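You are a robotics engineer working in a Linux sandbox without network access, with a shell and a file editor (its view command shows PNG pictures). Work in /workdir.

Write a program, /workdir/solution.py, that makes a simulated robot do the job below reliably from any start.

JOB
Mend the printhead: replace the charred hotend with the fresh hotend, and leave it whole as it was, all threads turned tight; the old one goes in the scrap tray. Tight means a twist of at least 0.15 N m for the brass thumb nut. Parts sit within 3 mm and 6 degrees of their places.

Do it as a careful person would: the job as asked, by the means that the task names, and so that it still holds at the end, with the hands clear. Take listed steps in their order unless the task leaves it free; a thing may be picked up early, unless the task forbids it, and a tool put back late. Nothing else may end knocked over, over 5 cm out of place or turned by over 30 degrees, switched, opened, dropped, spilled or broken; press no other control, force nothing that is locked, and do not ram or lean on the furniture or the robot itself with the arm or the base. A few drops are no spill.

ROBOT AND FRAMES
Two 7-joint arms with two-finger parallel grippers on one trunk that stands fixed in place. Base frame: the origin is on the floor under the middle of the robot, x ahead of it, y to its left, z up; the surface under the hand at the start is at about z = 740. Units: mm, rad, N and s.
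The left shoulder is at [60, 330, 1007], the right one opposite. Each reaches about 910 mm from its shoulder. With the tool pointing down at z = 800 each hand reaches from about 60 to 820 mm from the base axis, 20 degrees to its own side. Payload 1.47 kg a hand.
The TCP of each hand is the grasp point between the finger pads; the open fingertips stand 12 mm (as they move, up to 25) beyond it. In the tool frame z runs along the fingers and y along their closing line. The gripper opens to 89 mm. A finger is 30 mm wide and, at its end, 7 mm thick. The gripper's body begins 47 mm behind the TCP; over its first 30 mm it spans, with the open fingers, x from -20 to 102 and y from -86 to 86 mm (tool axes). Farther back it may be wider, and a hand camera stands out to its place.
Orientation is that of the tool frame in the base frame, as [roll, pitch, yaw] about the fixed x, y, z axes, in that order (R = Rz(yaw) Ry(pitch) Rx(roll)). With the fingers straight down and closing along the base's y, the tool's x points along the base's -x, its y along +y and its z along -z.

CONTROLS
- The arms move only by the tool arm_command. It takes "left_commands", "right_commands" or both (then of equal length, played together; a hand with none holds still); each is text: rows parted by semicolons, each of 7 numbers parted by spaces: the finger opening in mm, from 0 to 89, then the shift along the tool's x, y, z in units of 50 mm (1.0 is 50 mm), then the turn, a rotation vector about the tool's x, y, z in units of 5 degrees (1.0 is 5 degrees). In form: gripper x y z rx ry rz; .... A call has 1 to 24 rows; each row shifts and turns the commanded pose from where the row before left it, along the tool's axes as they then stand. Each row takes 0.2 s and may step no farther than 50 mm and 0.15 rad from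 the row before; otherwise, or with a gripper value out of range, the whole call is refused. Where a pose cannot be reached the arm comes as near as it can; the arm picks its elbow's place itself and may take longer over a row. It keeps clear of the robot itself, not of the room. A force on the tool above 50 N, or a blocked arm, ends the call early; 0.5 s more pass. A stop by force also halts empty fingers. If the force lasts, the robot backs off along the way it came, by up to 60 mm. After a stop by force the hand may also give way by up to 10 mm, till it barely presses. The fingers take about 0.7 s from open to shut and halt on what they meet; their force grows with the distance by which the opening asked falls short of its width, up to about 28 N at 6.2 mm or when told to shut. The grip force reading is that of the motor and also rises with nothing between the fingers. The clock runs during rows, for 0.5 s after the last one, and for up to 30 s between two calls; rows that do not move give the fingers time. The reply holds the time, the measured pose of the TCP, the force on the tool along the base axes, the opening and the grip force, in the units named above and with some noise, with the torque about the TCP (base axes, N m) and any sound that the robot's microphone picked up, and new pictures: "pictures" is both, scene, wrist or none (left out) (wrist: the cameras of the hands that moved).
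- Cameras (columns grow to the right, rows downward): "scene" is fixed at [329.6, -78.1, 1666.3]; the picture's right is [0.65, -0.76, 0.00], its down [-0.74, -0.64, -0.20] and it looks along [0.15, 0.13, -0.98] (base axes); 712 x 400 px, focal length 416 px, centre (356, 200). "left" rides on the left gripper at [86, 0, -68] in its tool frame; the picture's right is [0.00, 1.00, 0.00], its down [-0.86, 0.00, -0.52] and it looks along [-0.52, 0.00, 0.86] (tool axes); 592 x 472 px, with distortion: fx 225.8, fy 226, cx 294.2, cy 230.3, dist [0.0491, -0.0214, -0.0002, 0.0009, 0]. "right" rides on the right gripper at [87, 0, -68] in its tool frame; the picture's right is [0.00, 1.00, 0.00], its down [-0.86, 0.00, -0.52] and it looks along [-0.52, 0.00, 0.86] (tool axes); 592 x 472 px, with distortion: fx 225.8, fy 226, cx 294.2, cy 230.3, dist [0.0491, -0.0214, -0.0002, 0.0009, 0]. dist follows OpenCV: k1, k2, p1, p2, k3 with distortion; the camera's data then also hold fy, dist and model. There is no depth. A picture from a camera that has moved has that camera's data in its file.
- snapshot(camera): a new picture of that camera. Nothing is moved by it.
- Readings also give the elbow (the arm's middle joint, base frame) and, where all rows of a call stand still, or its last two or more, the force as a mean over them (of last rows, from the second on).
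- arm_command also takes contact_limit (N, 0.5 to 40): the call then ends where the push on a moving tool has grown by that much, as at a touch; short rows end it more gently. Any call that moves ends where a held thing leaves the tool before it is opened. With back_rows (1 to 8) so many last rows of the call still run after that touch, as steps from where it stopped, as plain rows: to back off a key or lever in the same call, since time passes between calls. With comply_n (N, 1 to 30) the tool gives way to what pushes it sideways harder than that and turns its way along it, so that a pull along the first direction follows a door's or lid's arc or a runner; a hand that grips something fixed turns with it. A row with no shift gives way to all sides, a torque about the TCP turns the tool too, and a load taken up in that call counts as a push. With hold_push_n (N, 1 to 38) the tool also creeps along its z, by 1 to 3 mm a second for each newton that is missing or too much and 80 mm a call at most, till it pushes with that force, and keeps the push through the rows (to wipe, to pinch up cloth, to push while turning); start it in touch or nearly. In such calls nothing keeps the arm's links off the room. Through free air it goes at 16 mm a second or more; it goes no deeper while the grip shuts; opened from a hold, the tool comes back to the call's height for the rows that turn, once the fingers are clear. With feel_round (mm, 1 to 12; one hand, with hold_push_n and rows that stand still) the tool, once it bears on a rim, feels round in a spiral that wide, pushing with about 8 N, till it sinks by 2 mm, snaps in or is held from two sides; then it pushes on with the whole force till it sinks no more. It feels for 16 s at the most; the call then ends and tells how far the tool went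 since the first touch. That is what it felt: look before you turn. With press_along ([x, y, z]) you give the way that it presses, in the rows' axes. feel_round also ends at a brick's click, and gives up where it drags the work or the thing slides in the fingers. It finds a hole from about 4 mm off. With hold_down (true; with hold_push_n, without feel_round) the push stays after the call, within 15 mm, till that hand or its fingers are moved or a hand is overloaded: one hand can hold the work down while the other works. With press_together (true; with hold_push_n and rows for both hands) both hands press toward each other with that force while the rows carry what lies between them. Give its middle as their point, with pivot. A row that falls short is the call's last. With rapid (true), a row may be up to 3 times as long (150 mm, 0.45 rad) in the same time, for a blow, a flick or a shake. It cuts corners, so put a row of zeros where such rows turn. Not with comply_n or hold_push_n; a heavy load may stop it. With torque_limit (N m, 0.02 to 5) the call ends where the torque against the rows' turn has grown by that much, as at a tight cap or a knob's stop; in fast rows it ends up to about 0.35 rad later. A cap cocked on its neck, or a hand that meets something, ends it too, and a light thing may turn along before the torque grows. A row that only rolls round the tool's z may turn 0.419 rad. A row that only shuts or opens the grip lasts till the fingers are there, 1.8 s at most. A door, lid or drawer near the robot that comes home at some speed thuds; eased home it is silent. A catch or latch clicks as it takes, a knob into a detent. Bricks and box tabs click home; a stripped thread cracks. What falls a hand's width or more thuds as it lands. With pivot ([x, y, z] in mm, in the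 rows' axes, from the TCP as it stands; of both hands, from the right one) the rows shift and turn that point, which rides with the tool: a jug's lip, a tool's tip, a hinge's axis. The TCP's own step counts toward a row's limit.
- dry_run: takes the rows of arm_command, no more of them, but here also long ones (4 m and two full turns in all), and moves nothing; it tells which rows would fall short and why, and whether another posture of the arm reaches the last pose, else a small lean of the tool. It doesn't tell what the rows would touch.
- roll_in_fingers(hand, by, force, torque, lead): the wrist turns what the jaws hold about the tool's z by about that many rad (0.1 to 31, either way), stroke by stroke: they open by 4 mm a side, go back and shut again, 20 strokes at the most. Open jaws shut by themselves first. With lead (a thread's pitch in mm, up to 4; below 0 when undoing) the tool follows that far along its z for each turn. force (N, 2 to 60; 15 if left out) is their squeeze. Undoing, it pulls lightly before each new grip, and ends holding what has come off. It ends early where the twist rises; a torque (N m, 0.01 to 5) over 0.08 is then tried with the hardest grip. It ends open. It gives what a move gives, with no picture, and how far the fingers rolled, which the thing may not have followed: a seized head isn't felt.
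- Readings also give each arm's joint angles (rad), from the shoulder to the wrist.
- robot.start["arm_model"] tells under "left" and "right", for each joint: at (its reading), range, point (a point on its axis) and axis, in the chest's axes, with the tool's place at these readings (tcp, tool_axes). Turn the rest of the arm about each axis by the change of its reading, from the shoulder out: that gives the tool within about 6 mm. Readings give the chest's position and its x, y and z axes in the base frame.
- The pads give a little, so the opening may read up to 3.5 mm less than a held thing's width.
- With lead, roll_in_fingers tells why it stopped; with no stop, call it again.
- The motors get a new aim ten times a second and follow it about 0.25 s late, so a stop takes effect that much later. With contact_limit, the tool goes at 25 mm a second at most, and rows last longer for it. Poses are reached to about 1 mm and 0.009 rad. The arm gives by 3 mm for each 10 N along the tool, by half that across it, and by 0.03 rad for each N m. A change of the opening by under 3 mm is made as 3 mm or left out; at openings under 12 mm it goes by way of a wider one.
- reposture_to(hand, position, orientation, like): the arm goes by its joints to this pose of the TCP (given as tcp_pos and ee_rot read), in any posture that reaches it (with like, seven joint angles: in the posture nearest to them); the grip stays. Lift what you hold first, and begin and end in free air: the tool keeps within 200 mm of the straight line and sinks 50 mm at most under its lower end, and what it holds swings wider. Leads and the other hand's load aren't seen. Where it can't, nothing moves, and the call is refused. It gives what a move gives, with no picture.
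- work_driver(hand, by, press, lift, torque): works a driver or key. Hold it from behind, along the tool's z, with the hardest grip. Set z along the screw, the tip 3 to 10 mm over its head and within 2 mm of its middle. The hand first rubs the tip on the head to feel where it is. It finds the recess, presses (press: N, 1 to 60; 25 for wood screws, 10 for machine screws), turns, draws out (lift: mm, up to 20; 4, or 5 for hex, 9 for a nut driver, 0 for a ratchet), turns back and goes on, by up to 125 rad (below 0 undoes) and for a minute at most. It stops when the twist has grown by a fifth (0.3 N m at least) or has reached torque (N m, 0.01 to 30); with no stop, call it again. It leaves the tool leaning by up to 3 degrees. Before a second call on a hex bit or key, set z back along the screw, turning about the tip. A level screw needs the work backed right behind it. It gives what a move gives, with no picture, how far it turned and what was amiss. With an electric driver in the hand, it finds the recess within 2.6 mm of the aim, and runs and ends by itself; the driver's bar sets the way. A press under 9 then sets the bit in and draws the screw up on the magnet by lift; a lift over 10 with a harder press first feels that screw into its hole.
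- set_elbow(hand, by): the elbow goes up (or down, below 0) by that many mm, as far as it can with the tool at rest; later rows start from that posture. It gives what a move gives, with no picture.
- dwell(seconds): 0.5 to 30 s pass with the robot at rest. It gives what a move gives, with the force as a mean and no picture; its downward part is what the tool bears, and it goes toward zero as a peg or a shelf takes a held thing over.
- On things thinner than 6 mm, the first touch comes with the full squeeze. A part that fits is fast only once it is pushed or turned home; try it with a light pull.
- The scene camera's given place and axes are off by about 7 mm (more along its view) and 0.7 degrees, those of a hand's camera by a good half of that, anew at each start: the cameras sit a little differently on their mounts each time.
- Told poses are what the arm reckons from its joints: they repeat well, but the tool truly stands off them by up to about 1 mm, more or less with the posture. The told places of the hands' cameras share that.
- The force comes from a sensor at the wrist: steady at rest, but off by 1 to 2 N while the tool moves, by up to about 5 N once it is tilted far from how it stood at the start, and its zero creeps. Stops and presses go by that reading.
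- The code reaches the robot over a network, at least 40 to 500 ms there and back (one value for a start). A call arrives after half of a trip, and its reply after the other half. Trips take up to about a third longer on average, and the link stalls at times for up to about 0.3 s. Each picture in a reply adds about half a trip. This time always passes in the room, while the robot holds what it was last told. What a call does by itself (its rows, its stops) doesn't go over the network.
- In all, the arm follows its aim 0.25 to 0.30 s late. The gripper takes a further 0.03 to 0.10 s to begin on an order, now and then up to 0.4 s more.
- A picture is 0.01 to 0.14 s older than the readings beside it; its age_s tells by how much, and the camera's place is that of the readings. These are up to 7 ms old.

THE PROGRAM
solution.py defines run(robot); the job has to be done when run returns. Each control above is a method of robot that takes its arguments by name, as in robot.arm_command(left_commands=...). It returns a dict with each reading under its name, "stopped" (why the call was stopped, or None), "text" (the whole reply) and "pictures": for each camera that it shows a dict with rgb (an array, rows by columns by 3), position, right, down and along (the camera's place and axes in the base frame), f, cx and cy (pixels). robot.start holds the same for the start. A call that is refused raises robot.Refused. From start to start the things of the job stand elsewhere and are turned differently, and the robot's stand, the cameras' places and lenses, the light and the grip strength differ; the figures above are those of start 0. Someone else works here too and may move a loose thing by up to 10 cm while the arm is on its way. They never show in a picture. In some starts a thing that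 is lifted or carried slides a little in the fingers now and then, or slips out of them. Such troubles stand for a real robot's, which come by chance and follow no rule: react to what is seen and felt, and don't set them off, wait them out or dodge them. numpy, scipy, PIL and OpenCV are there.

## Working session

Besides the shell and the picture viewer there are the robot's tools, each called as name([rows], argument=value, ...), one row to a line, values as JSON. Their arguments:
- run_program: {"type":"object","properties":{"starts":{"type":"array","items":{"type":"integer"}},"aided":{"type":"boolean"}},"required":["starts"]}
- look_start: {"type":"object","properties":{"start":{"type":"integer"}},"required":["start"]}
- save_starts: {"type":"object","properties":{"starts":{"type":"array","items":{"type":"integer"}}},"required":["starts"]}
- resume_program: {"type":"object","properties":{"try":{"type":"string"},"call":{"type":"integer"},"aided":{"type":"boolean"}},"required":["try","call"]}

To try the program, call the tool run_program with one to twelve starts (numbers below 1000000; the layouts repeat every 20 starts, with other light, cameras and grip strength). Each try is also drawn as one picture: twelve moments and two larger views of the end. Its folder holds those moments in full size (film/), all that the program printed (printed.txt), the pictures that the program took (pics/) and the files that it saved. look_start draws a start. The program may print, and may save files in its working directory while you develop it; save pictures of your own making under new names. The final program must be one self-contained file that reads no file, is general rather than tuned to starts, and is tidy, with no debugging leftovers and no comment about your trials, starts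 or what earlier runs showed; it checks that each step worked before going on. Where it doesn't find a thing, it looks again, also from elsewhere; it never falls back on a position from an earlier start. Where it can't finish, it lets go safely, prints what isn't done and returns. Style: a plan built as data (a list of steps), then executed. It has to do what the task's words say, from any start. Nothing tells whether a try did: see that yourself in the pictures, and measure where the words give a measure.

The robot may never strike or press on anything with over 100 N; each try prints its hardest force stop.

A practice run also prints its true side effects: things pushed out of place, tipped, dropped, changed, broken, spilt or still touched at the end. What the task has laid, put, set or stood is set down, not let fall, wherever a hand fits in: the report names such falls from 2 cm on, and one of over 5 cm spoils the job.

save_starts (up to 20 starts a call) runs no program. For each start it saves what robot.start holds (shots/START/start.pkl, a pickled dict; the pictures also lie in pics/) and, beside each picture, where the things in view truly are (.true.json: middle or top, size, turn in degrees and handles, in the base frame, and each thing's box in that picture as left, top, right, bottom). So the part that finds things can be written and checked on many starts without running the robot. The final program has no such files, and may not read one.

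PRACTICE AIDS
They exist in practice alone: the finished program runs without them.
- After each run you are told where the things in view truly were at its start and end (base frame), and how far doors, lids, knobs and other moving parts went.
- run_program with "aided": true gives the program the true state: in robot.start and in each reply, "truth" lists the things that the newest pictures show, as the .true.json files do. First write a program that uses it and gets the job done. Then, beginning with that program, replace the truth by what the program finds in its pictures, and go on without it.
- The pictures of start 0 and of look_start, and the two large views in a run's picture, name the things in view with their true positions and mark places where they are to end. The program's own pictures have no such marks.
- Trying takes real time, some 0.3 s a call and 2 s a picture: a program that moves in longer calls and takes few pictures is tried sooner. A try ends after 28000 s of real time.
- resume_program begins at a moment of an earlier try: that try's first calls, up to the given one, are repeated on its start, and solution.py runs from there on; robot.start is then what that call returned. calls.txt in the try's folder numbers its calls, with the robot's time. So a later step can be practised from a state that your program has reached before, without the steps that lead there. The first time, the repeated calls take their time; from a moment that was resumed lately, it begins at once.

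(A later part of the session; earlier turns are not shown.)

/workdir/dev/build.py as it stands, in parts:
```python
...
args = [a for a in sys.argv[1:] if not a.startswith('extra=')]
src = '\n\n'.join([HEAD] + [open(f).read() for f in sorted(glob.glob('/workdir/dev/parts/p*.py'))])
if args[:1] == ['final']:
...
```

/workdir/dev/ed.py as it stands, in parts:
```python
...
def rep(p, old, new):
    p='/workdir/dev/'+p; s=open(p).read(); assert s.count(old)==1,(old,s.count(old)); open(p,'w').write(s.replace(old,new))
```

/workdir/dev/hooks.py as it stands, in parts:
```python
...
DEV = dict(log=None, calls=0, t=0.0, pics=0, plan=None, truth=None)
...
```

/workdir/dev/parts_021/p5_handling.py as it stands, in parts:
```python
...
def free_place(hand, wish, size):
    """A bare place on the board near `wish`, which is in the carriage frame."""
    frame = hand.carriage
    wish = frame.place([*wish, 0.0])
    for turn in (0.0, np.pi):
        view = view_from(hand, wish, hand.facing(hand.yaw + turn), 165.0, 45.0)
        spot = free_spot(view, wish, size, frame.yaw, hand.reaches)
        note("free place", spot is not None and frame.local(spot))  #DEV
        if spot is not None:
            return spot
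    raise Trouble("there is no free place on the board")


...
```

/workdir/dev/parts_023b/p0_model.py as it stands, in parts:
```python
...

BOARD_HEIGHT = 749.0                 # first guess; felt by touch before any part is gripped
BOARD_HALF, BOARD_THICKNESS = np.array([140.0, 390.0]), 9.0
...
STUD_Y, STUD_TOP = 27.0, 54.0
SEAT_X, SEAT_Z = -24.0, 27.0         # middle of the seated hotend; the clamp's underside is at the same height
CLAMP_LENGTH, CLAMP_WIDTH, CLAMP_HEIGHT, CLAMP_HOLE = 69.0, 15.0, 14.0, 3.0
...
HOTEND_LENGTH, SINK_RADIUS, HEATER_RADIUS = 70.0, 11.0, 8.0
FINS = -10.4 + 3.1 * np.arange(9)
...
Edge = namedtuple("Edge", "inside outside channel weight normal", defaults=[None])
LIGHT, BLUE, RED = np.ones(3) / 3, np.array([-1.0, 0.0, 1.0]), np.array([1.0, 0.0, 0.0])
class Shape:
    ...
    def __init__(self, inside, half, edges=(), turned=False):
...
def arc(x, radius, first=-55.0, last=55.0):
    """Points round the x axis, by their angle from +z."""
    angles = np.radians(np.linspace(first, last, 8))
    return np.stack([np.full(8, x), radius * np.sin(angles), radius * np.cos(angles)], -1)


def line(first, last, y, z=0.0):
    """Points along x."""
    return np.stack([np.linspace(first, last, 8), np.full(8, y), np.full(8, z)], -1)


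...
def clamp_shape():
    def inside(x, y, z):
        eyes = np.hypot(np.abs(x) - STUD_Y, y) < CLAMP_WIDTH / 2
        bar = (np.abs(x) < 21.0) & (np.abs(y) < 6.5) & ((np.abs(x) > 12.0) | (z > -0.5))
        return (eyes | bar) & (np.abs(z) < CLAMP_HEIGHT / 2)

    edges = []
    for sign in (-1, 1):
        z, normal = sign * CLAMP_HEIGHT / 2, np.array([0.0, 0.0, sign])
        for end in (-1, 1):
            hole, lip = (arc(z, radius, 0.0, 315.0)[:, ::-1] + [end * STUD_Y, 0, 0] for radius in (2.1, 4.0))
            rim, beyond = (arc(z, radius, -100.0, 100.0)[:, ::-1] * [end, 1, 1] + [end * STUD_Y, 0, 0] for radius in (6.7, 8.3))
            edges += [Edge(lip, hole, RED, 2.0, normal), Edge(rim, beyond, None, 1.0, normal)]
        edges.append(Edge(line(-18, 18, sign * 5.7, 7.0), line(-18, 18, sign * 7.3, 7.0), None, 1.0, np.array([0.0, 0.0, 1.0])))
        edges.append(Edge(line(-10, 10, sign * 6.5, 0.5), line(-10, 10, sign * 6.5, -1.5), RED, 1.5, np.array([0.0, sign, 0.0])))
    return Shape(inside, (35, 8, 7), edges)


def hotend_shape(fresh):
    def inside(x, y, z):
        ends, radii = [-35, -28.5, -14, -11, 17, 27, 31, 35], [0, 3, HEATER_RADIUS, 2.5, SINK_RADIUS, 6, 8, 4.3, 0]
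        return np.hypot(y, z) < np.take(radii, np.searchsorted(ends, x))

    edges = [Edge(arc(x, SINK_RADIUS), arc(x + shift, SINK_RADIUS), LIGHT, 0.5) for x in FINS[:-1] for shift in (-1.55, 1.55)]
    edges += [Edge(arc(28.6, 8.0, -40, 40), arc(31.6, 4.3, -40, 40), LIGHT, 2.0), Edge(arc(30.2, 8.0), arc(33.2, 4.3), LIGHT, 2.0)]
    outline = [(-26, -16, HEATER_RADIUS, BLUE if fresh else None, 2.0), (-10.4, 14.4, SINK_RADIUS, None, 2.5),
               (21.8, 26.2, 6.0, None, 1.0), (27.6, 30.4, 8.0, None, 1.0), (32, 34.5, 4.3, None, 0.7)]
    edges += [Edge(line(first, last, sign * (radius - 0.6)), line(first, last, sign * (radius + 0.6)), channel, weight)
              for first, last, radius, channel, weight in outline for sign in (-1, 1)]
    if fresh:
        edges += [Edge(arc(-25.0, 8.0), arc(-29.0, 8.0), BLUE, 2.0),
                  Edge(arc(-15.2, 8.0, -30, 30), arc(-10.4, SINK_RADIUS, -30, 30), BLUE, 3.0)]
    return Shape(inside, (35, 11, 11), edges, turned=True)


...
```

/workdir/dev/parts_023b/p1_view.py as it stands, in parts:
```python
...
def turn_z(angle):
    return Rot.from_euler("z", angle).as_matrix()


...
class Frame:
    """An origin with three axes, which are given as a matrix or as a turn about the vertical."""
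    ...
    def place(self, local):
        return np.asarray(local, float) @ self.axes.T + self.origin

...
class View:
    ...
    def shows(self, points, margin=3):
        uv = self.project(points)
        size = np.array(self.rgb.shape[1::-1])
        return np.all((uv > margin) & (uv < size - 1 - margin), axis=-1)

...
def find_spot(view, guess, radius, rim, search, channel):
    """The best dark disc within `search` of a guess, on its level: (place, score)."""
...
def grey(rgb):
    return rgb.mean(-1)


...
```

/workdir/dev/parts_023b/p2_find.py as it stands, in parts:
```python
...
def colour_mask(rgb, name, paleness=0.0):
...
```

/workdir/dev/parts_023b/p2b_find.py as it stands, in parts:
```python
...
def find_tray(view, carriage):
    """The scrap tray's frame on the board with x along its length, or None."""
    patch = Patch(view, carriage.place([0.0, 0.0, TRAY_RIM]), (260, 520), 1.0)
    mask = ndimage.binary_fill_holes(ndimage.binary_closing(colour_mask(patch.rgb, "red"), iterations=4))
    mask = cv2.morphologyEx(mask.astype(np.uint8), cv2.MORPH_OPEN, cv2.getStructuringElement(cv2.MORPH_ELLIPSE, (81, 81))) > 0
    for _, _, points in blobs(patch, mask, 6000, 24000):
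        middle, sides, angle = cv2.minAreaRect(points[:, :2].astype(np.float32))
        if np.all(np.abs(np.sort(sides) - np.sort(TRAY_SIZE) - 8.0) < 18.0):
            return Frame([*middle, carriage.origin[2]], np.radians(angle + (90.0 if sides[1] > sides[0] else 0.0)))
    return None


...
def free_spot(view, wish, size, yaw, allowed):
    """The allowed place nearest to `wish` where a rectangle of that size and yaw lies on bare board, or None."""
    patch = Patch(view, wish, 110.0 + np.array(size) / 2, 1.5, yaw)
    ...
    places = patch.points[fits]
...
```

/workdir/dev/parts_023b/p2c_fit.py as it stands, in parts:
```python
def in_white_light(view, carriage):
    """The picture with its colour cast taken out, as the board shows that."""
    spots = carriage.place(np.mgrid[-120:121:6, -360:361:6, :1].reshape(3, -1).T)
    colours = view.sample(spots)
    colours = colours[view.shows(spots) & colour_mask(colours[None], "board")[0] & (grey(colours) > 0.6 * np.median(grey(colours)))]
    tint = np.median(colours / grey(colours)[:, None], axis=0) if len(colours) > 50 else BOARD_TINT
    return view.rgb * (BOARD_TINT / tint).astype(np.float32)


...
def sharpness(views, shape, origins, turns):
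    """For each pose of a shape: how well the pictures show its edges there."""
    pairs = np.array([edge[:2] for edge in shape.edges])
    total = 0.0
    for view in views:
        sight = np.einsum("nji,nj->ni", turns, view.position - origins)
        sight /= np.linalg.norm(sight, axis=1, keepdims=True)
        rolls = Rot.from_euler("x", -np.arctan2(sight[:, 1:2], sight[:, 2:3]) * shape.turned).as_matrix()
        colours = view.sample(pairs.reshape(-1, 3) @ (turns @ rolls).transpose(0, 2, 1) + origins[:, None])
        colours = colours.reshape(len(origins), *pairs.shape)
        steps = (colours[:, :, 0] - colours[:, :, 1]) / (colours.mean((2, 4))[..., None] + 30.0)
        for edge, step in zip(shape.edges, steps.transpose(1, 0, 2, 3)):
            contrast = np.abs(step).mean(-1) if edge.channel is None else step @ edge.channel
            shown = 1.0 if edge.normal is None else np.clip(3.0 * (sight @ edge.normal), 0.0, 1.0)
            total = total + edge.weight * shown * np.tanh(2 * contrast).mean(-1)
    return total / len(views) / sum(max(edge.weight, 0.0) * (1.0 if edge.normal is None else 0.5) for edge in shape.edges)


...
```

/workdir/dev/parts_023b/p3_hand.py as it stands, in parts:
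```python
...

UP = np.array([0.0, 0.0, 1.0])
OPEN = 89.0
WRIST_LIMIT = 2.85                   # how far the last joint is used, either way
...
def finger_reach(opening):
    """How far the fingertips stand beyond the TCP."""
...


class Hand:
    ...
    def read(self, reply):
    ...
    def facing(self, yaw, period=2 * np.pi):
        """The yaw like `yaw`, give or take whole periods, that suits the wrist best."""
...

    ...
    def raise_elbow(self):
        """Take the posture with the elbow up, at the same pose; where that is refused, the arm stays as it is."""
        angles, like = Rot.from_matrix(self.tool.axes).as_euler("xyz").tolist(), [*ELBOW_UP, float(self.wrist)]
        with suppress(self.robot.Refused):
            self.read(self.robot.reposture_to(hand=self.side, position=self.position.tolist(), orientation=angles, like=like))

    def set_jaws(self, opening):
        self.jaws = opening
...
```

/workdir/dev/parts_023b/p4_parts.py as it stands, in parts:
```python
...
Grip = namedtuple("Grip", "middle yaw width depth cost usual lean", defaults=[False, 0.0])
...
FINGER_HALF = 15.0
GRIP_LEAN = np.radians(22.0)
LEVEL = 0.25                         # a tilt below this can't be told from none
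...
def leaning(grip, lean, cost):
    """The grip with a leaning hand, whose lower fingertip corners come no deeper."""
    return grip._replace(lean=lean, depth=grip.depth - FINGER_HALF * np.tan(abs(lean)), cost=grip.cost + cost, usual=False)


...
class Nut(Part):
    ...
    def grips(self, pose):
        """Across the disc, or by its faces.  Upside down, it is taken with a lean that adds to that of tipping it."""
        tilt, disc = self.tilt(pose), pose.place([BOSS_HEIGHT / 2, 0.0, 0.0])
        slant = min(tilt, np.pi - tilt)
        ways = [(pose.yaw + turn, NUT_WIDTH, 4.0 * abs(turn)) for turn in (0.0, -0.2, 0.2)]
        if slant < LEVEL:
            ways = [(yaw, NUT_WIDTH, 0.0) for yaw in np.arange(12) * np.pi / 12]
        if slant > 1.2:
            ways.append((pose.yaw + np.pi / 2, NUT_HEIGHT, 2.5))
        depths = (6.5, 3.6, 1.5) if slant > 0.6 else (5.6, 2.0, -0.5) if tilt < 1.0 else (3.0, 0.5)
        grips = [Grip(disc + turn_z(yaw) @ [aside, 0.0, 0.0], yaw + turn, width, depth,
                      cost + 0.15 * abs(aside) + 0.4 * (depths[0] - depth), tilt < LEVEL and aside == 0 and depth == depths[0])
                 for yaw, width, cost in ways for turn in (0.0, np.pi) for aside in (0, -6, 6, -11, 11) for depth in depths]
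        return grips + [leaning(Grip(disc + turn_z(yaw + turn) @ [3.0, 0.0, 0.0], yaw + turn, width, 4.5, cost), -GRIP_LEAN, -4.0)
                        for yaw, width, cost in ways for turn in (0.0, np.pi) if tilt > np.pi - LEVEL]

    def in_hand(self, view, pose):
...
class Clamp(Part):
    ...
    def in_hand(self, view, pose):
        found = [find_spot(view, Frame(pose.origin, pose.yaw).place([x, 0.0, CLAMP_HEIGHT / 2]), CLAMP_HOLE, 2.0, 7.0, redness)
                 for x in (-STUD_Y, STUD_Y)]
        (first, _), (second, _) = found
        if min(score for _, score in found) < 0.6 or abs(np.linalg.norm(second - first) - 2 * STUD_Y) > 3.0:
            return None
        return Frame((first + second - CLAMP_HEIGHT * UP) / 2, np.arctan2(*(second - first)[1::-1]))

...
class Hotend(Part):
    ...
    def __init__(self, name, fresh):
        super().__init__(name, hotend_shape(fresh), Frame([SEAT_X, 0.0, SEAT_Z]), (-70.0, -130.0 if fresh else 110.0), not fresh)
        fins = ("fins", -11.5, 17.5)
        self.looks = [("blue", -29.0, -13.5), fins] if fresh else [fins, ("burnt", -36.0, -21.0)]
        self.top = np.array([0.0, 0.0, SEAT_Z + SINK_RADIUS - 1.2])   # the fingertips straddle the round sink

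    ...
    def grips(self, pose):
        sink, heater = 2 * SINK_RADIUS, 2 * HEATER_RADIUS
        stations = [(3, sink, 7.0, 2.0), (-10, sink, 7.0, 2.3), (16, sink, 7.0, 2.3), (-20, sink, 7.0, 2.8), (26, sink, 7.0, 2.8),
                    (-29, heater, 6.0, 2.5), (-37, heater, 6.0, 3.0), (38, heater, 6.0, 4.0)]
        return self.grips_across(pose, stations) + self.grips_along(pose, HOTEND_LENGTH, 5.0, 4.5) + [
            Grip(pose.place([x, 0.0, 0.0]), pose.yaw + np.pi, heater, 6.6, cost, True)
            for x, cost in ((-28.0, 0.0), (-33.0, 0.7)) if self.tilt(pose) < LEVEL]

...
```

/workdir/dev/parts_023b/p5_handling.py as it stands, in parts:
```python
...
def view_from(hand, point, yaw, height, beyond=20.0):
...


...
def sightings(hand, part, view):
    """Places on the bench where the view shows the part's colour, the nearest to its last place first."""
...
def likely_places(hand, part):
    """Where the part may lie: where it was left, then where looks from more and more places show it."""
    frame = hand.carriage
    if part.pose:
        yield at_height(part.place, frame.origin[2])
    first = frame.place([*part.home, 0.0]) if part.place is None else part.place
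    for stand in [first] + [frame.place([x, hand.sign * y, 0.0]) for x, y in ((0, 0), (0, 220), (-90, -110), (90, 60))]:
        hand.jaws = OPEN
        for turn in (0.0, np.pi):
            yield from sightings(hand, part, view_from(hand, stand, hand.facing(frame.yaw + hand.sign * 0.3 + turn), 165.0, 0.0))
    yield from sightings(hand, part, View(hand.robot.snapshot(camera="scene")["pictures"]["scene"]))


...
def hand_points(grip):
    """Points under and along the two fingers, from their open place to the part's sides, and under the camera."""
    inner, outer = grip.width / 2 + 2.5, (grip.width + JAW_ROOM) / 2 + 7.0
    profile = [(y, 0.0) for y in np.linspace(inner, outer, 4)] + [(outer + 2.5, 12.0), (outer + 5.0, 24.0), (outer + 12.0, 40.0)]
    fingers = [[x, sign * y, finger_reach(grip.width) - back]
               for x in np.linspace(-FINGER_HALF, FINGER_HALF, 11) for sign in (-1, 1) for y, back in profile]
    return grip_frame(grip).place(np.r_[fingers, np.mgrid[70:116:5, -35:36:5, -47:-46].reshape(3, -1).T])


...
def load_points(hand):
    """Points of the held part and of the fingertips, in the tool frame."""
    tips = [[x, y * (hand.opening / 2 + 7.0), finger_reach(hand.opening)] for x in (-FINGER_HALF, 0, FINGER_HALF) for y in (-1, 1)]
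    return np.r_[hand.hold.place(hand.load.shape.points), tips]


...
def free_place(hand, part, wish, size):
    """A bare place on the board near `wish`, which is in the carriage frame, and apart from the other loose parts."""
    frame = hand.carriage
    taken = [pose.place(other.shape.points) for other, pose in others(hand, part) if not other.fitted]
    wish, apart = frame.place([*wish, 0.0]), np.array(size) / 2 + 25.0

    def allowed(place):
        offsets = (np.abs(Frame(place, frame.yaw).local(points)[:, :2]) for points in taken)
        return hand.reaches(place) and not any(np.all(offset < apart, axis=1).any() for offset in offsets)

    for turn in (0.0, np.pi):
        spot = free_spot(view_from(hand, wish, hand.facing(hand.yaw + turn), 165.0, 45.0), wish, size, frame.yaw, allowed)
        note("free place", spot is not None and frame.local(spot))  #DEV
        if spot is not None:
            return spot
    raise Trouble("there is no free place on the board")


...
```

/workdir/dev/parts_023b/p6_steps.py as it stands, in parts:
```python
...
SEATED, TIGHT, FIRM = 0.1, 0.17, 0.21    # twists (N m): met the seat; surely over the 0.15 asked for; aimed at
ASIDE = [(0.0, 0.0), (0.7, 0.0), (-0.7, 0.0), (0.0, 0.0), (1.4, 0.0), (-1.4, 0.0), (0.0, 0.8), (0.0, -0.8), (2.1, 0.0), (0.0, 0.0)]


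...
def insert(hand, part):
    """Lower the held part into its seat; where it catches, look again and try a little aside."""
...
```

```bash
cd /workdir/dev; cat > /tmp/e30.py <<'EOF'
import sys; sys.path.insert(0,'/workdir/dev')
from ed import rep
rep('parts/p0_model.py','''            rim, beyond = (arc(z, radius, -100.0, 100.0)[:, ::-1] * [end, 1, 1] + [end * STUD_Y, 0, 0] for radius in (6.7, 8.3))
''','''            rim, beyond = ((arc(z, radius, -100.0, 100.0)[:, ::-1] + [STUD_Y, 0, 0]) * [end, 1, 1]
                           for radius in (6.7, 8.3))
''')
rep('parts/p0_model.py','''        edges.append(Edge(line(-18, 18, sign * 5.7, 7.0), line(-18, 18, sign * 7.3, 7.0), None, 1.0, np.array([0.0, 0.0, 1.0])))
        edges.append(Edge(line(-10, 10, sign * 6.5, 0.5), line(-10, 10, sign * 6.5, -1.5), RED, 1.5, np.array([0.0, sign, 0.0])))
''','''        side = np.array([0.0, sign, 0.0])
        edges += [Edge(line(-18, 18, sign * 5.7, 7.0), line(-18, 18, sign * 7.3, 7.0), None, 1.0, UP),
                  Edge(line(-10, 10, sign * 6.5, 0.5), line(-10, 10, sign * 6.5, -1.5), RED, 1.5, side)]
''')
rep('parts/p0_model.py','''        z, normal = sign * CLAMP_HEIGHT / 2, np.array([0.0, 0.0, sign])
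''','''        z, normal = sign * CLAMP_HEIGHT / 2, sign * UP
''')
rep('parts/p0_model.py','''BOARD_HEIGHT = 749.0 ''','''UP = np.array([0.0, 0.0, 1.0])
BOARD_HEIGHT = 749.0 ''')
rep('parts/p3_hand.py','''UP = np.array([0.0, 0.0, 1.0])
''','')
rep('parts/p0_model.py','''    edges = [Edge(arc(x, SINK_RADIUS), arc(x + shift, SINK_RADIUS), LIGHT, 0.5) for x in FINS[:-1] for shift in (-1.55, 1.55)]
    edges += [Edge(arc(28.6, 8.0, -40, 40), arc(31.6, 4.3, -40, 40), LIGHT, 2.0), Edge(arc(30.2, 8.0), arc(33.2, 4.3), LIGHT, 2.0)]
''','''    edges = [Edge(arc(x, SINK_RADIUS), arc(x + shift, SINK_RADIUS), LIGHT, 0.5)
             for x in FINS[:-1] for shift in (-1.55, 1.55)]
    edges += [Edge(arc(28.6, 8.0, -40, 40), arc(31.6, 4.3, -40, 40), LIGHT, 2.0),
              Edge(arc(30.2, 8.0), arc(33.2, 4.3), LIGHT, 2.0)]
''')
rep('parts/p2b_find.py','''    mask = cv2.morphologyEx(mask.astype(np.uint8), cv2.MORPH_OPEN, cv2.getStructuringElement(cv2.MORPH_ELLIPSE, (81, 81))) > 0
''','''    disc = cv2.getStructuringElement(cv2.MORPH_ELLIPSE, (81, 81))
    mask = cv2.morphologyEx(mask.astype(np.uint8), cv2.MORPH_OPEN, disc) > 0
''')
rep('parts/p2c_fit.py','''    colours = colours[view.shows(spots) & colour_mask(colours[None], "board")[0] & (grey(colours) > 0.6 * np.median(grey(colours)))]
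''','''    lit = grey(colours) > 0.6 * np.median(grey(colours))
    colours = colours[view.shows(spots) & colour_mask(colours[None], "board")[0] & lit]
''')
rep('parts/p2c_fit.py','''    return total / len(views) / sum(max(edge.weight, 0.0) * (1.0 if edge.normal is None else 0.5) for edge in shape.edges)
''','''    full = sum(max(edge.weight, 0.0) * (1.0 if edge.normal is None else 0.5) for edge in shape.edges)
    return total / len(views) / full
''')
rep('parts/p3_hand.py','''            self.read(self.robot.reposture_to(hand=self.side, position=self.position.tolist(), orientation=angles, like=like))
''','''            self.read(self.robot.reposture_to(hand=self.side, position=self.position.tolist(), orientation=angles,
                                              like=like))
''')
rep('parts/p4_parts.py','''    return grip._replace(lean=lean, depth=grip.depth - FINGER_HALF * np.tan(abs(lean)), cost=grip.cost + cost, usual=False)
''','''    depth = grip.depth - FINGER_HALF * np.tan(abs(lean))
    return grip._replace(lean=lean, depth=depth, cost=grip.cost + cost, usual=False)
''')
rep('parts/p4_parts.py','''        grips = [Grip(disc + turn_z(yaw) @ [aside, 0.0, 0.0], yaw + turn, width, depth,
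                      cost + 0.15 * abs(aside) + 0.4 * (depths[0] - depth), tilt < LEVEL and aside == 0 and depth == depths[0])
                 for yaw, width, cost in ways for turn in (0.0, np.pi) for aside in (0, -6, 6, -11, 11) for depth in depths]
        return grips + [leaning(Grip(disc + turn_z(yaw + turn) @ [3.0, 0.0, 0.0], yaw + turn, width, 4.5, cost), -GRIP_LEAN, -4.0)
                        for yaw, width, cost in ways for turn in (0.0, np.pi) if tilt > np.pi - LEVEL]
''','''        ways = [(yaw + turn, width, cost) for yaw, width, cost in ways for turn in (0.0, np.pi)]
        grips = [Grip(disc + turn_z(yaw) @ [aside, 0.0, 0.0], yaw, width, depth,
                      cost + 0.15 * abs(aside) + 0.4 * (depths[0] - depth),
                      usual=tilt < LEVEL and aside == 0 and depth == depths[0])
                 for yaw, width, cost in ways for aside in (0, -6, 6, -11, 11) for depth in depths]
        return grips + [leaning(Grip(disc + turn_z(yaw) @ [3.0, 0.0, 0.0], yaw, width, 4.5, cost), -GRIP_LEAN, -4.0)
                        for yaw, width, cost in ways if tilt > np.pi - LEVEL]
''')
rep('parts/p4_parts.py','''        found = [find_spot(view, Frame(pose.origin, pose.yaw).place([x, 0.0, CLAMP_HEIGHT / 2]), CLAMP_HOLE, 2.0, 7.0, redness)
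                 for x in (-STUD_Y, STUD_Y)]
''','''        holes = Frame(pose.origin, pose.yaw).place([[x, 0.0, CLAMP_HEIGHT / 2] for x in (-STUD_Y, STUD_Y)])
        found = [find_spot(view, hole, CLAMP_HOLE, 2.0, 7.0, redness) for hole in holes]
''')
rep('parts/p4_parts.py','''        super().__init__(name, hotend_shape(fresh), Frame([SEAT_X, 0.0, SEAT_Z]), (-70.0, -130.0 if fresh else 110.0), not fresh)
''','''        home = (-70.0, -130.0 if fresh else 110.0)
        super().__init__(name, hotend_shape(fresh), Frame([SEAT_X, 0.0, SEAT_Z]), home, fitted=not fresh)
''')
rep('parts/p4_parts.py','''        stations = [(3, sink, 7.0, 2.0), (-10, sink, 7.0, 2.3), (16, sink, 7.0, 2.3), (-20, sink, 7.0, 2.8), (26, sink, 7.0, 2.8),
                    (-29, heater, 6.0, 2.5), (-37, heater, 6.0, 3.0), (38, heater, 6.0, 4.0)]
''','''        stations = [(3, sink, 7.0, 2.0), (-10, sink, 7.0, 2.3), (16, sink, 7.0, 2.3), (-20, sink, 7.0, 2.8),
                    (26, sink, 7.0, 2.8), (-29, heater, 6.0, 2.5), (-37, heater, 6.0, 3.0), (38, heater, 6.0, 4.0)]
''')
rep('parts/p5_handling.py','''            yield from sightings(hand, part, view_from(hand, stand, hand.facing(frame.yaw + hand.sign * 0.3 + turn), 165.0, 0.0))
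''','''            view = view_from(hand, stand, hand.facing(frame.yaw + hand.sign * 0.3 + turn), 165.0, 0.0)
            yield from sightings(hand, part, view)
''')
rep('parts/p5_handling.py','''    profile = [(y, 0.0) for y in np.linspace(inner, outer, 4)] + [(outer + 2.5, 12.0), (outer + 5.0, 24.0), (outer + 12.0, 40.0)]
''','''    profile = [(y, 0.0) for y in np.linspace(inner, outer, 4)]
    profile += [(outer + 2.5, 12.0), (outer + 5.0, 24.0), (outer + 12.0, 40.0)]
''')
rep('parts/p5_handling.py','''    tips = [[x, y * (hand.opening / 2 + 7.0), finger_reach(hand.opening)] for x in (-FINGER_HALF, 0, FINGER_HALF) for y in (-1, 1)]
''','''    tips = [[x, sign * (hand.opening / 2 + 7.0), finger_reach(hand.opening)]
            for x in (-FINGER_HALF, 0, FINGER_HALF) for sign in (-1, 1)]
''')
rep('parts/p5_handling.py','''        spot = free_spot(view_from(hand, wish, hand.facing(hand.yaw + turn), 165.0, 45.0), wish, size, frame.yaw, allowed)
''','''        view = view_from(hand, wish, hand.facing(hand.yaw + turn), 165.0, 45.0)
        spot = free_spot(view, wish, size, frame.yaw, allowed)
''')
rep('parts/p6_steps.py','''ASIDE = [(0.0, 0.0), (0.7, 0.0), (-0.7, 0.0), (0.0, 0.0), (1.4, 0.0), (-1.4, 0.0), (0.0, 0.8), (0.0, -0.8), (2.1, 0.0), (0.0, 0.0)]
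''','''ASIDE = [(0.0, 0.0), (0.7, 0.0), (-0.7, 0.0), (0.0, 0.0), (1.4, 0.0),   # offsets tried where a part catches
         (-1.4, 0.0), (0.0, 0.8), (0.0, -0.8), (2.1, 0.0), (0.0, 0.0)]
''')
EOF
python3 /tmp/e30.py; python3 build.py final; python3 lint.py; cat > /tmp/cmp.py <<'EOF'
import glob, numpy as np
HEAD=open('/workdir/dev/build.py').read().split("'''")[1]
def load(d):
    src='\n\n'.join([HEAD]+[open(f).read() for f in sorted(glob.glob(f'/workdir/dev/{d}/p*.py'))])
    src=''.join(l for l in src.splitlines(True) if '#DEV' not in l); g={}; exec(src,g); return g
a,b=load('parts_023b'),load('parts')
for mk in (lambda g:g['nut_shape'](),lambda g:g['clamp_shape'](),lambda g:g['hotend_shape'](True),lambda g:g['hotend_shape'](False)):
    A,B=mk(a),mk(b); assert len(A.edges)==len(B.edges)
    for e,f in zip(A.edges,B.edges):
        for u,v in zip(e,f): assert (u is None and v is None) or np.allclose(u,v),(u,v)
from scipy.spatial.transform import Rotation as R
for M in list(R.random(30,random_state=1).as_matrix())+[a['AXIS_UP'],-a['AXIS_UP']@np.diag([1,1,-1])]:
    G=[sorted(tuple(np.round(np.r_[g.middle,np.array(g[1:],float)],5)+0) for g in m['Nut']('n',27.).grips(m['Frame']([1,2,3],M))) for m in (a,b)]
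    assert np.allclose(G[0],G[1])
print('same')
EOF
python3 /tmp/cmp.py; cat /tmp/x1.py
```

```text
1606 lines
unused: []
long lines: []
same
DROPS.update(p=0.0, seed=2); DROPS.update({9: (0.8, (2, 11)), 10: (1.0, (13, 20)), 12: (0.7, (4, 20)), 14: (0.8, (10, 26))})
```

```bash
cd /workdir/dev; python3 build.py extra=/tmp/x1.py
```

```text
1726 lines
```

run_program(starts=[11,2,3,8,9,12,15,16,17,22,24,26], aided=true)

```text
start 11: the program ran to its end; ended at 1138 s after 642 calls; force stops 0; side effects: none; picture: runs/024_start11/film.png
truly, at the start (base frame, mm): fresh hotend middle [400.0, -151.0, 760.0], turned 80.0 degrees; hotend clamp middle [490.0, -30.0, 783.0], turned -90.0 degrees; brass thumb nut middle [490.0, -3.0, 797.0], turned -90.0 degrees; brass thumb nut middle [490.0, -57.0, 797.0], turned -90.0 degrees; charred hotend middle [466.0, -30.0, 776.0], turned -90.0 degrees; scrap top [490.0, 160.0, 753.0], turned -90.0 degrees; scrap tray middle [490.0, 160.0, 761.0], turned -90.0 degrees; printhead carriage middle [490.0, -30.0, 776.0], turned -90.0 degrees; printhead service board middle [490.0, -30.0, 752.0], turned -90.0 degrees; printhead leaflet middle [797.0, 12.0, 873.0], turned -90.0 degrees
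truly, at the end (base frame, mm): fresh hotend middle [466.0, -30.0, 776.0], turned -89.0 degrees; hotend clamp middle [490.0, -31.0, 783.0], turned -89.0 degrees; brass thumb nut middle [490.0, -3.0, 797.0], turned 180.0 degrees; brass thumb nut middle [490.0, -57.0, 797.0], turned 108.0 degrees; charred hotend middle [489.0, 159.0, 764.0], turned -90.0 degrees; scrap top [490.0, 160.0, 753.0], turned -90.0 degrees; scrap tray middle [490.0, 160.0, 761.0], turned -90.0 degrees; printhead carriage middle [490.0, -30.0, 776.0], turned -90.0 degrees; printhead service board middle [490.0, -30.0, 752.0], turned -90.0 degrees
take off the clamp: dev drop of the clamp
lay the charred hotend in the scrap tray: the charred hotend slipped out of the fingers
seat the fresh hotend: dev drop of the fresh hotend
put the clamp back: dev drop of the clamp
The printhead is mended.

start 2: the program ran to its end; ended at 1038 s after 585 calls; force stops 0; side effects: none; picture: runs/024_start2/film.png
truly, at the start (base frame, mm): fresh hotend middle [488.0, -199.0, 760.0], turned -152.0 degrees; hotend clamp middle [540.0, -30.0, 783.0], turned -90.0 degrees; brass thumb nut middle [540.0, -3.0, 797.0], turned -90.0 degrees; brass thumb nut middle [540.0, -57.0, 797.0], turned -90.0 degrees; charred hotend middle [516.0, -30.0, 776.0], turned -90.0 degrees; scrap top [540.0, 160.0, 753.0], turned -90.0 degrees; scrap tray middle [540.0, 160.0, 761.0], turned -90.0 degrees; printhead carriage middle [540.0, -30.0, 776.0], turned -90.0 degrees; printhead service board middle [540.0, -30.0, 752.0], turned -90.0 degrees
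truly, at the end (base frame, mm): fresh hotend middle [516.0, -30.0, 776.0], turned 90.0 degrees; hotend clamp middle [540.0, -31.0, 783.0], turned -89.0 degrees; brass thumb nut middle [540.0, -4.0, 797.0], turned 173.0 degrees; brass thumb nut middle [540.0, -58.0, 797.0], turned 116.0 degrees; charred hotend middle [538.0, 155.0, 764.0], turned 91.0 degrees; scrap top [540.0, 160.0, 753.0], turned -90.0 degrees; scrap tray middle [540.0, 160.0, 761.0], turned -90.0 degrees; printhead carriage middle [540.0, -31.0, 776.0], turned -90.0 degrees
take off the clamp: dev drop of the clamp
lay the charred hotend in the scrap tray: dev drop of the charred hotend
seat the fresh hotend: dev drop of the fresh hotend
The printhead is mended.

start 3: the program ran to its end; ended at 1038 s after 601 calls; force stops 0; side effects: none; picture: runs/024_start3/film.png
truly, at the start (base frame, mm): fresh hotend middle [441.0, -250.0, 760.0], turned 134.0 degrees; hotend clamp middle [490.0, -80.0, 783.0], turned -90.0 degrees; brass thumb nut middle [490.0, -53.0, 797.0], turned -90.0 degrees; brass thumb nut middle [490.0, -107.0, 797.0], turned -90.0 degrees; charred hotend middle [466.0, -80.0, 776.0], turned -90.0 degrees; scrap top [490.0, 110.0, 753.0], turned -90.0 degrees; scrap tray middle [490.0, 110.0, 761.0], turned -90.0 degrees; printhead carriage middle [490.0, -80.0, 776.0], turned -90.0 degrees; printhead service board middle [490.0, -80.0, 752.0], turned -90.0 degrees
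truly, at the end (base frame, mm): fresh hotend middle [466.0, -80.0, 776.0], turned 90.0 degrees; hotend clamp middle [490.0, -80.0, 783.0], turned -90.0 degrees; brass thumb nut middle [490.0, -53.0, 797.0], turned -177.0 degrees; brass thumb nut middle [490.0, -107.0, 797.0], turned 111.0 degrees; charred hotend middle [491.0, 114.0, 764.0], turned 91.0 degrees; scrap top [490.0, 110.0, 753.0], turned -90.0 degrees; scrap tray middle [490.0, 110.0, 761.0], turned -90.0 degrees; printhead carriage middle [490.0, -80.0, 776.0], turned -90.0 degrees; printhead service board middle [490.0, -80.0, 752.0], turned -90.0 degrees
take off the clamp: dev drop of the clamp
lay the charred hotend in the scrap tray: dev drop of the charred hotend
seat the fresh hotend: dev drop of the fresh hotend
put the clamp back: dev drop of the clamp
The printhead is mended.

start 8: the program ran to its end; ended at 1159 s after 663 calls; force stops 0; side effects: none; picture: runs/024_start8/film.png
truly, at the start (base frame, mm): fresh hotend middle [637.0, -228.0, 760.0], turned 180.0 degrees; hotend clamp middle [590.0, -30.0, 783.0], turned -90.0 degrees; brass thumb nut middle [590.0, -3.0, 797.0], turned -90.0 degrees; brass thumb nut middle [590.0, -57.0, 797.0], turned -90.0 degrees; charred hotend middle [566.0, -30.0, 776.0], turned -90.0 degrees; scrap top [590.0, 160.0, 753.0], turned -90.0 degrees; scrap tray middle [590.0, 160.0, 761.0], turned -90.0 degrees; printhead carriage middle [590.0, -30.0, 776.0], turned -90.0 degrees; printhead service board middle [590.0, -30.0, 752.0], turned -90.0 degrees
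truly, at the end (base frame, mm): fresh hotend middle [567.0, -30.0, 776.0], turned -90.0 degrees; hotend clamp middle [591.0, -30.0, 783.0], turned -90.0 degrees; brass thumb nut middle [590.0, -3.0, 797.0], turned -107.0 degrees; brass thumb nut middle [590.0, -57.0, 797.0], turned 116.0 degrees; charred hotend middle [590.0, 153.0, 764.0], turned -90.0 degrees; scrap top [590.0, 160.0, 753.0], turned -90.0 degrees; scrap tray middle [590.0, 160.0, 761.0], turned -90.0 degrees
take off the clamp: dev drop of the clamp
lay the charred hotend in the scrap tray: dev drop of the charred hotend
seat the fresh hotend: dev drop of the fresh hotend
put the clamp back: the clamp stands too high
put the clamp back: dev drop of the clamp
The printhead is mended.

start 9: the program ran to its end; ended at 975 s after 536 calls; force stops 0; side effects: none; picture: runs/024_start9/film.png
truly, at the start (base frame, mm): fresh hotend middle [451.0, -47.0, 760.0], turned -156.0 degrees; hotend clamp middle [490.0, 70.0, 783.0], turned -90.0 degrees; brass thumb nut middle [490.0, 97.0, 797.0], turned -90.0 degrees; brass thumb nut middle [490.0, 43.0, 797.0], turned -90.0 degrees; charred hotend middle [466.0, 70.0, 776.0], turned -90.0 degrees; scrap top [490.0, 260.0, 753.0], turned -90.0 degrees; scrap tray middle [490.0, 260.0, 761.0], turned -90.0 degrees; printhead carriage middle [490.0, 70.0, 776.0], turned -90.0 degrees; printhead service board middle [490.0, 70.0, 752.0], turned -90.0 degrees; printhead leaflet middle [755.0, 70.0, 873.0], turned -90.0 degrees
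truly, at the end (base frame, mm): fresh hotend middle [466.0, 70.0, 776.0], turned -90.0 degrees; hotend clamp middle [491.0, 70.0, 783.0], turned -90.0 degrees; brass thumb nut middle [490.0, 97.0, 797.0], turned 85.0 degrees; brass thumb nut middle [490.0, 43.0, 797.0], turned 92.0 degrees; charred hotend middle [493.0, 257.0, 764.0], turned -88.0 degrees; scrap top [490.0, 260.0, 753.0], turned -90.0 degrees; scrap tray middle [490.0, 260.0, 761.0], turned -90.0 degrees; printhead carriage middle [490.0, 70.0, 776.0], turned -90.0 degrees; printhead service board middle [490.0, 70.0, 752.0], turned -90.0 degrees
take off the clamp: dev drop of the clamp
lay the charred hotend in the scrap tray: dev drop of the charred hotend
put the clamp back: dev drop of the clamp
The printhead is mended.

start 12: the program ran to its end; ended at 1216 s after 569 calls; force stops 0; side effects: none; picture: runs/024_start12/film.png
truly, at the start (base frame, mm): fresh hotend middle [515.0, -195.0, 760.0], turned -55.0 degrees; hotend clamp middle [590.0, 20.0, 783.0], turned -90.0 degrees; brass thumb nut middle [590.0, 47.0, 797.0], turned -90.0 degrees; brass thumb nut middle [590.0, -7.0, 797.0], turned -90.0 degrees; charred hotend middle [566.0, 20.0, 776.0], turned -90.0 degrees; scrap top [590.0, 210.0, 753.0], turned -90.0 degrees; scrap tray middle [590.0, 210.0, 761.0], turned -90.0 degrees; printhead carriage middle [590.0, 20.0, 776.0], turned -90.0 degrees; printhead service board middle [590.0, 20.0, 752.0], turned -90.0 degrees
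truly, at the end (base frame, mm): fresh hotend middle [566.0, 21.0, 776.0], turned -90.0 degrees; hotend clamp middle [590.0, 20.0, 783.0], turned -90.0 degrees; brass thumb nut middle [590.0, 47.0, 797.0], turned 89.0 degrees; brass thumb nut middle [590.0, -7.0, 797.0], turned 113.0 degrees; charred hotend middle [591.0, 212.0, 764.0], turned 91.0 degrees; scrap top [590.0, 210.0, 753.0], turned -90.0 degrees; scrap tray middle [590.0, 210.0, 761.0], turned -90.0 degrees
take off the clamp: dev drop of the clamp
lay the charred hotend in the scrap tray: dev drop of the charred hotend
put the clamp back: the fingers do not get round the clamp
put the clamp back: dev drop of the clamp
The printhead is mended.

start 15: the program ran to its end; ended at 1129 s after 591 calls; force stops 0; side effects: none; picture: runs/024_start15/film.png
truly, at the start (base frame, mm): fresh hotend middle [558.0, -160.0, 760.0], turned 22.0 degrees; hotend clamp middle [590.0, 70.0, 783.0], turned -90.0 degrees; brass thumb nut middle [590.0, 97.0, 797.0], turned -90.0 degrees; brass thumb nut middle [590.0, 43.0, 797.0], turned -90.0 degrees; charred hotend middle [566.0, 70.0, 776.0], turned -90.0 degrees; scrap top [590.0, 260.0, 753.0], turned -90.0 degrees; scrap tray middle [590.0, 260.0, 761.0], turned -90.0 degrees; printhead carriage middle [590.0, 70.0, 776.0], turned -90.0 degrees; printhead service board middle [590.0, 70.0, 752.0], turned -90.0 degrees
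truly, at the end (base frame, mm): fresh hotend middle [567.0, 70.0, 776.0], turned -90.0 degrees; hotend clamp middle [591.0, 70.0, 783.0], turned -90.0 degrees; brass thumb nut middle [591.0, 97.0, 797.0], turned 164.0 degrees; brass thumb nut middle [590.0, 43.0, 797.0], turned 115.0 degrees; charred hotend middle [593.0, 259.0, 764.0], turned 89.0 degrees; scrap top [590.0, 260.0, 753.0], turned -90.0 degrees; scrap tray middle [590.0, 260.0, 761.0], turned -90.0 degrees; printhead carriage middle [590.0, 70.0, 776.0], turned -90.0 degrees; printhead service board middle [590.0, 70.0, 752.0], turned -90.0 degrees
take off the clamp: dev drop of the clamp
lay the charred hotend in the scrap tray: dev drop of the charred hotend
seat the fresh hotend: dev drop of the fresh hotend
The printhead is mended.

start 16: the program ran to its end; ended at 903 s after 507 calls; force stops 0; side effects: none; picture: runs/024_start16/film.png
truly, at the start (base frame, mm): fresh hotend middle [589.0, -303.0, 760.0], turned -78.0 degrees; hotend clamp middle [590.0, -80.0, 783.0], turned -90.0 degrees; brass thumb nut middle [590.0, -53.0, 797.0], turned -90.0 degrees; brass thumb nut middle [590.0, -107.0, 797.0], turned -90.0 degrees; charred hotend middle [566.0, -80.0, 776.0], turned -90.0 degrees; scrap top [590.0, 110.0, 753.0], turned -90.0 degrees; scrap tray middle [590.0, 110.0, 761.0], turned -90.0 degrees; printhead carriage middle [590.0, -80.0, 776.0], turned -90.0 degrees; printhead service board middle [590.0, -80.0, 752.0], turned -90.0 degrees
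truly, at the end (base frame, mm): fresh hotend middle [567.0, -80.0, 776.0], turned 90.0 degrees; hotend clamp middle [591.0, -81.0, 783.0], turned -90.0 degrees; brass thumb nut middle [590.0, -53.0, 797.0], turned 87.0 degrees; brass thumb nut middle [590.0, -107.0, 797.0], turned 116.0 degrees; charred hotend middle [617.0, 82.0, 764.0], turned 128.0 degrees; scrap top [589.0, 112.0, 753.0], turned -91.0 degrees; scrap tray middle [589.0, 112.0, 761.0], turned -91.0 degrees; printhead carriage middle [590.0, -80.0, 776.0], turned -90.0 degrees; printhead service board middle [590.0, -80.0, 752.0], turned -90.0 degrees
lay the charred hotend in the scrap tray: dev drop of the charred hotend
seat the fresh hotend: dev drop of the fresh hotend
put the clamp back: dev drop of the clamp
The printhead is mended.

start 17: the program ran to its end; ended at 981 s after 473 calls; force stops 0; side effects: none; picture: runs/024_start17/film.png
truly, at the start (base frame, mm): fresh hotend middle [438.0, -207.0, 760.0], turned -166.0 degrees; hotend clamp middle [540.0, -80.0, 783.0], turned -90.0 degrees; brass thumb nut middle [540.0, -53.0, 797.0], turned -90.0 degrees; brass thumb nut middle [540.0, -107.0, 797.0], turned -90.0 degrees; charred hotend middle [516.0, -80.0, 776.0], turned -90.0 degrees; scrap top [540.0, 110.0, 753.0], turned -90.0 degrees; scrap tray middle [540.0, 110.0, 761.0], turned -90.0 degrees; printhead carriage middle [540.0, -80.0, 776.0], turned -90.0 degrees; printhead service board middle [540.0, -80.0, 752.0], turned -90.0 degrees; printhead leaflet middle [805.0, -80.0, 873.0], turned -90.0 degrees
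truly, at the end (base frame, mm): fresh hotend middle [516.0, -80.0, 776.0], turned -90.0 degrees; hotend clamp middle [453.0, -15.0, 756.0], turned -102.0 degrees; brass thumb nut middle [541.0, 4.0, 756.0], turned -23.0 degrees; brass thumb nut middle [541.0, -164.0, 756.0], turned -52.0 degrees; charred hotend middle [518.0, 121.0, 764.0], turned 90.0 degrees; scrap top [540.0, 110.0, 753.0], turned -90.0 degrees; scrap tray middle [540.0, 110.0, 761.0], turned -90.0 degrees; printhead carriage middle [540.0, -80.0, 776.0], turned -90.0 degrees; printhead service board middle [540.0, -80.0, 752.0], turned -90.0 degrees
take off the clamp: dev drop of the clamp
lay the charred hotend in the scrap tray: dev drop of the charred hotend
seat the fresh hotend: dev drop of the fresh hotend
put the clamp back: dev drop of the clamp
put the clamp back: there is no free place on the board
put the clamp back: there is no free place on the board
put the clamp back: there is no free place on the board
put the clamp back: there is no free place on the board
put the clamp back: there is no free place on the board
put the clamp back: there is no free place on the board
put the clamp back: there is no free place on the board
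Not done: put the clamp back; screw the left thumb nut on tight; screw the right thumb nut on tight

start 22: the program ran to its end; ended at 1019 s after 536 calls; force stops 0; side effects: none; picture: runs/024_start22/film.png
truly, at the start (base frame, mm): fresh hotend middle [488.0, -199.0, 760.0], turned -152.0 degrees; hotend clamp middle [540.0, -30.0, 783.0], turned -90.0 degrees; brass thumb nut middle [540.0, -3.0, 797.0], turned -90.0 degrees; brass thumb nut middle [540.0, -57.0, 797.0], turned -90.0 degrees; charred hotend middle [516.0, -30.0, 776.0], turned -90.0 degrees; scrap top [540.0, 160.0, 753.0], turned -90.0 degrees; scrap tray middle [540.0, 160.0, 761.0], turned -90.0 degrees; printhead carriage middle [540.0, -30.0, 776.0], turned -90.0 degrees; printhead service board middle [540.0, -30.0, 752.0], turned -90.0 degrees
truly, at the end (base frame, mm): fresh hotend middle [515.0, -30.0, 776.0], turned -91.0 degrees; hotend clamp middle [540.0, -31.0, 783.0], turned -90.0 degrees; brass thumb nut middle [540.0, -3.0, 797.0], turned 178.0 degrees; brass thumb nut middle [540.0, -57.0, 797.0], turned -124.0 degrees; charred hotend middle [533.0, 156.0, 764.0], turned -91.0 degrees; scrap top [540.0, 160.0, 753.0], turned -90.0 degrees; scrap tray middle [540.0, 160.0, 761.0], turned -90.0 degrees; printhead carriage middle [540.0, -30.0, 776.0], turned -90.0 degrees
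lay the charred hotend in the scrap tray: dev drop of the charred hotend
seat the fresh hotend: dev drop of the fresh hotend
put the clamp back: dev drop of the clamp
The printhead is mended.

start 24: the program ran to its end; ended at 1070 s after 576 calls; force stops 0; side effects: none; picture: runs/024_start24/film.png
truly, at the start (base frame, mm): fresh hotend middle [551.0, -218.0, 760.0], turned 135.0 degrees; hotend clamp middle [540.0, 20.0, 783.0], turned -90.0 degrees; brass thumb nut middle [540.0, 47.0, 797.0], turned -90.0 degrees; brass thumb nut middle [540.0, -7.0, 797.0], turned -90.0 degrees; charred hotend middle [516.0, 20.0, 776.0], turned -90.0 degrees; scrap top [540.0, 210.0, 753.0], turned -90.0 degrees; scrap tray middle [540.0, 210.0, 761.0], turned -90.0 degrees; printhead carriage middle [540.0, 20.0, 776.0], turned -90.0 degrees; printhead service board middle [540.0, 20.0, 752.0], turned -90.0 degrees
truly, at the end (base frame, mm): fresh hotend middle [516.0, 20.0, 776.0], turned -90.0 degrees; hotend clamp middle [540.0, 19.0, 783.0], turned -90.0 degrees; brass thumb nut middle [540.0, 47.0, 797.0], turned 162.0 degrees; brass thumb nut middle [540.0, -7.0, 797.0], turned 82.0 degrees; charred hotend middle [582.0, 213.0, 764.0], turned 15.0 degrees; scrap top [540.0, 210.0, 753.0], turned -90.0 degrees; scrap tray middle [540.0, 210.0, 761.0], turned -90.0 degrees
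take off the clamp: dev drop of the clamp
lay the charred hotend in the scrap tray: dev drop of the charred hotend
put the clamp back: dev drop of the clamp
The printhead is mended.

start 26: the program ran to its end; ended at 1324 s after 653 calls; force stops 0; side effects: none; picture: runs/024_start26/film.png
truly, at the start (base frame, mm): fresh hotend middle [567.0, -163.0, 760.0], turned -171.0 degrees; hotend clamp middle [640.0, 20.0, 783.0], turned -90.0 degrees; brass thumb nut middle [640.0, 47.0, 797.0], turned -90.0 degrees; brass thumb nut middle [640.0, -7.0, 797.0], turned -90.0 degrees; charred hotend middle [616.0, 20.0, 776.0], turned -90.0 degrees; scrap top [640.0, 210.0, 753.0], turned -90.0 degrees; scrap tray middle [640.0, 210.0, 761.0], turned -90.0 degrees; printhead carriage middle [640.0, 20.0, 776.0], turned -90.0 degrees; printhead service board middle [640.0, 20.0, 752.0], turned -90.0 degrees
truly, at the end (base frame, mm): fresh hotend middle [616.0, 20.0, 776.0], turned -90.0 degrees; hotend clamp middle [640.0, 20.0, 783.0], turned -90.0 degrees; brass thumb nut middle [640.0, 47.0, 797.0], turned -110.0 degrees; brass thumb nut middle [640.0, -7.0, 797.0], turned 113.0 degrees; charred hotend middle [675.0, 216.0, 764.0], turned -149.0 degrees; scrap top [640.0, 210.0, 753.0], turned -90.0 degrees; scrap tray middle [640.0, 210.0, 761.0], turned -90.0 degrees
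take off the clamp: dev drop of the clamp
lay the charred hotend in the scrap tray: dev drop of the charred hotend
seat the fresh hotend: dev drop of the fresh hotend
put the clamp back: the fingers do not get round the clamp
put the clamp back: dev drop of the clamp
screw the left thumb nut on tight: the left thumb nut slipped out of the fingers
The printhead is mended.
```

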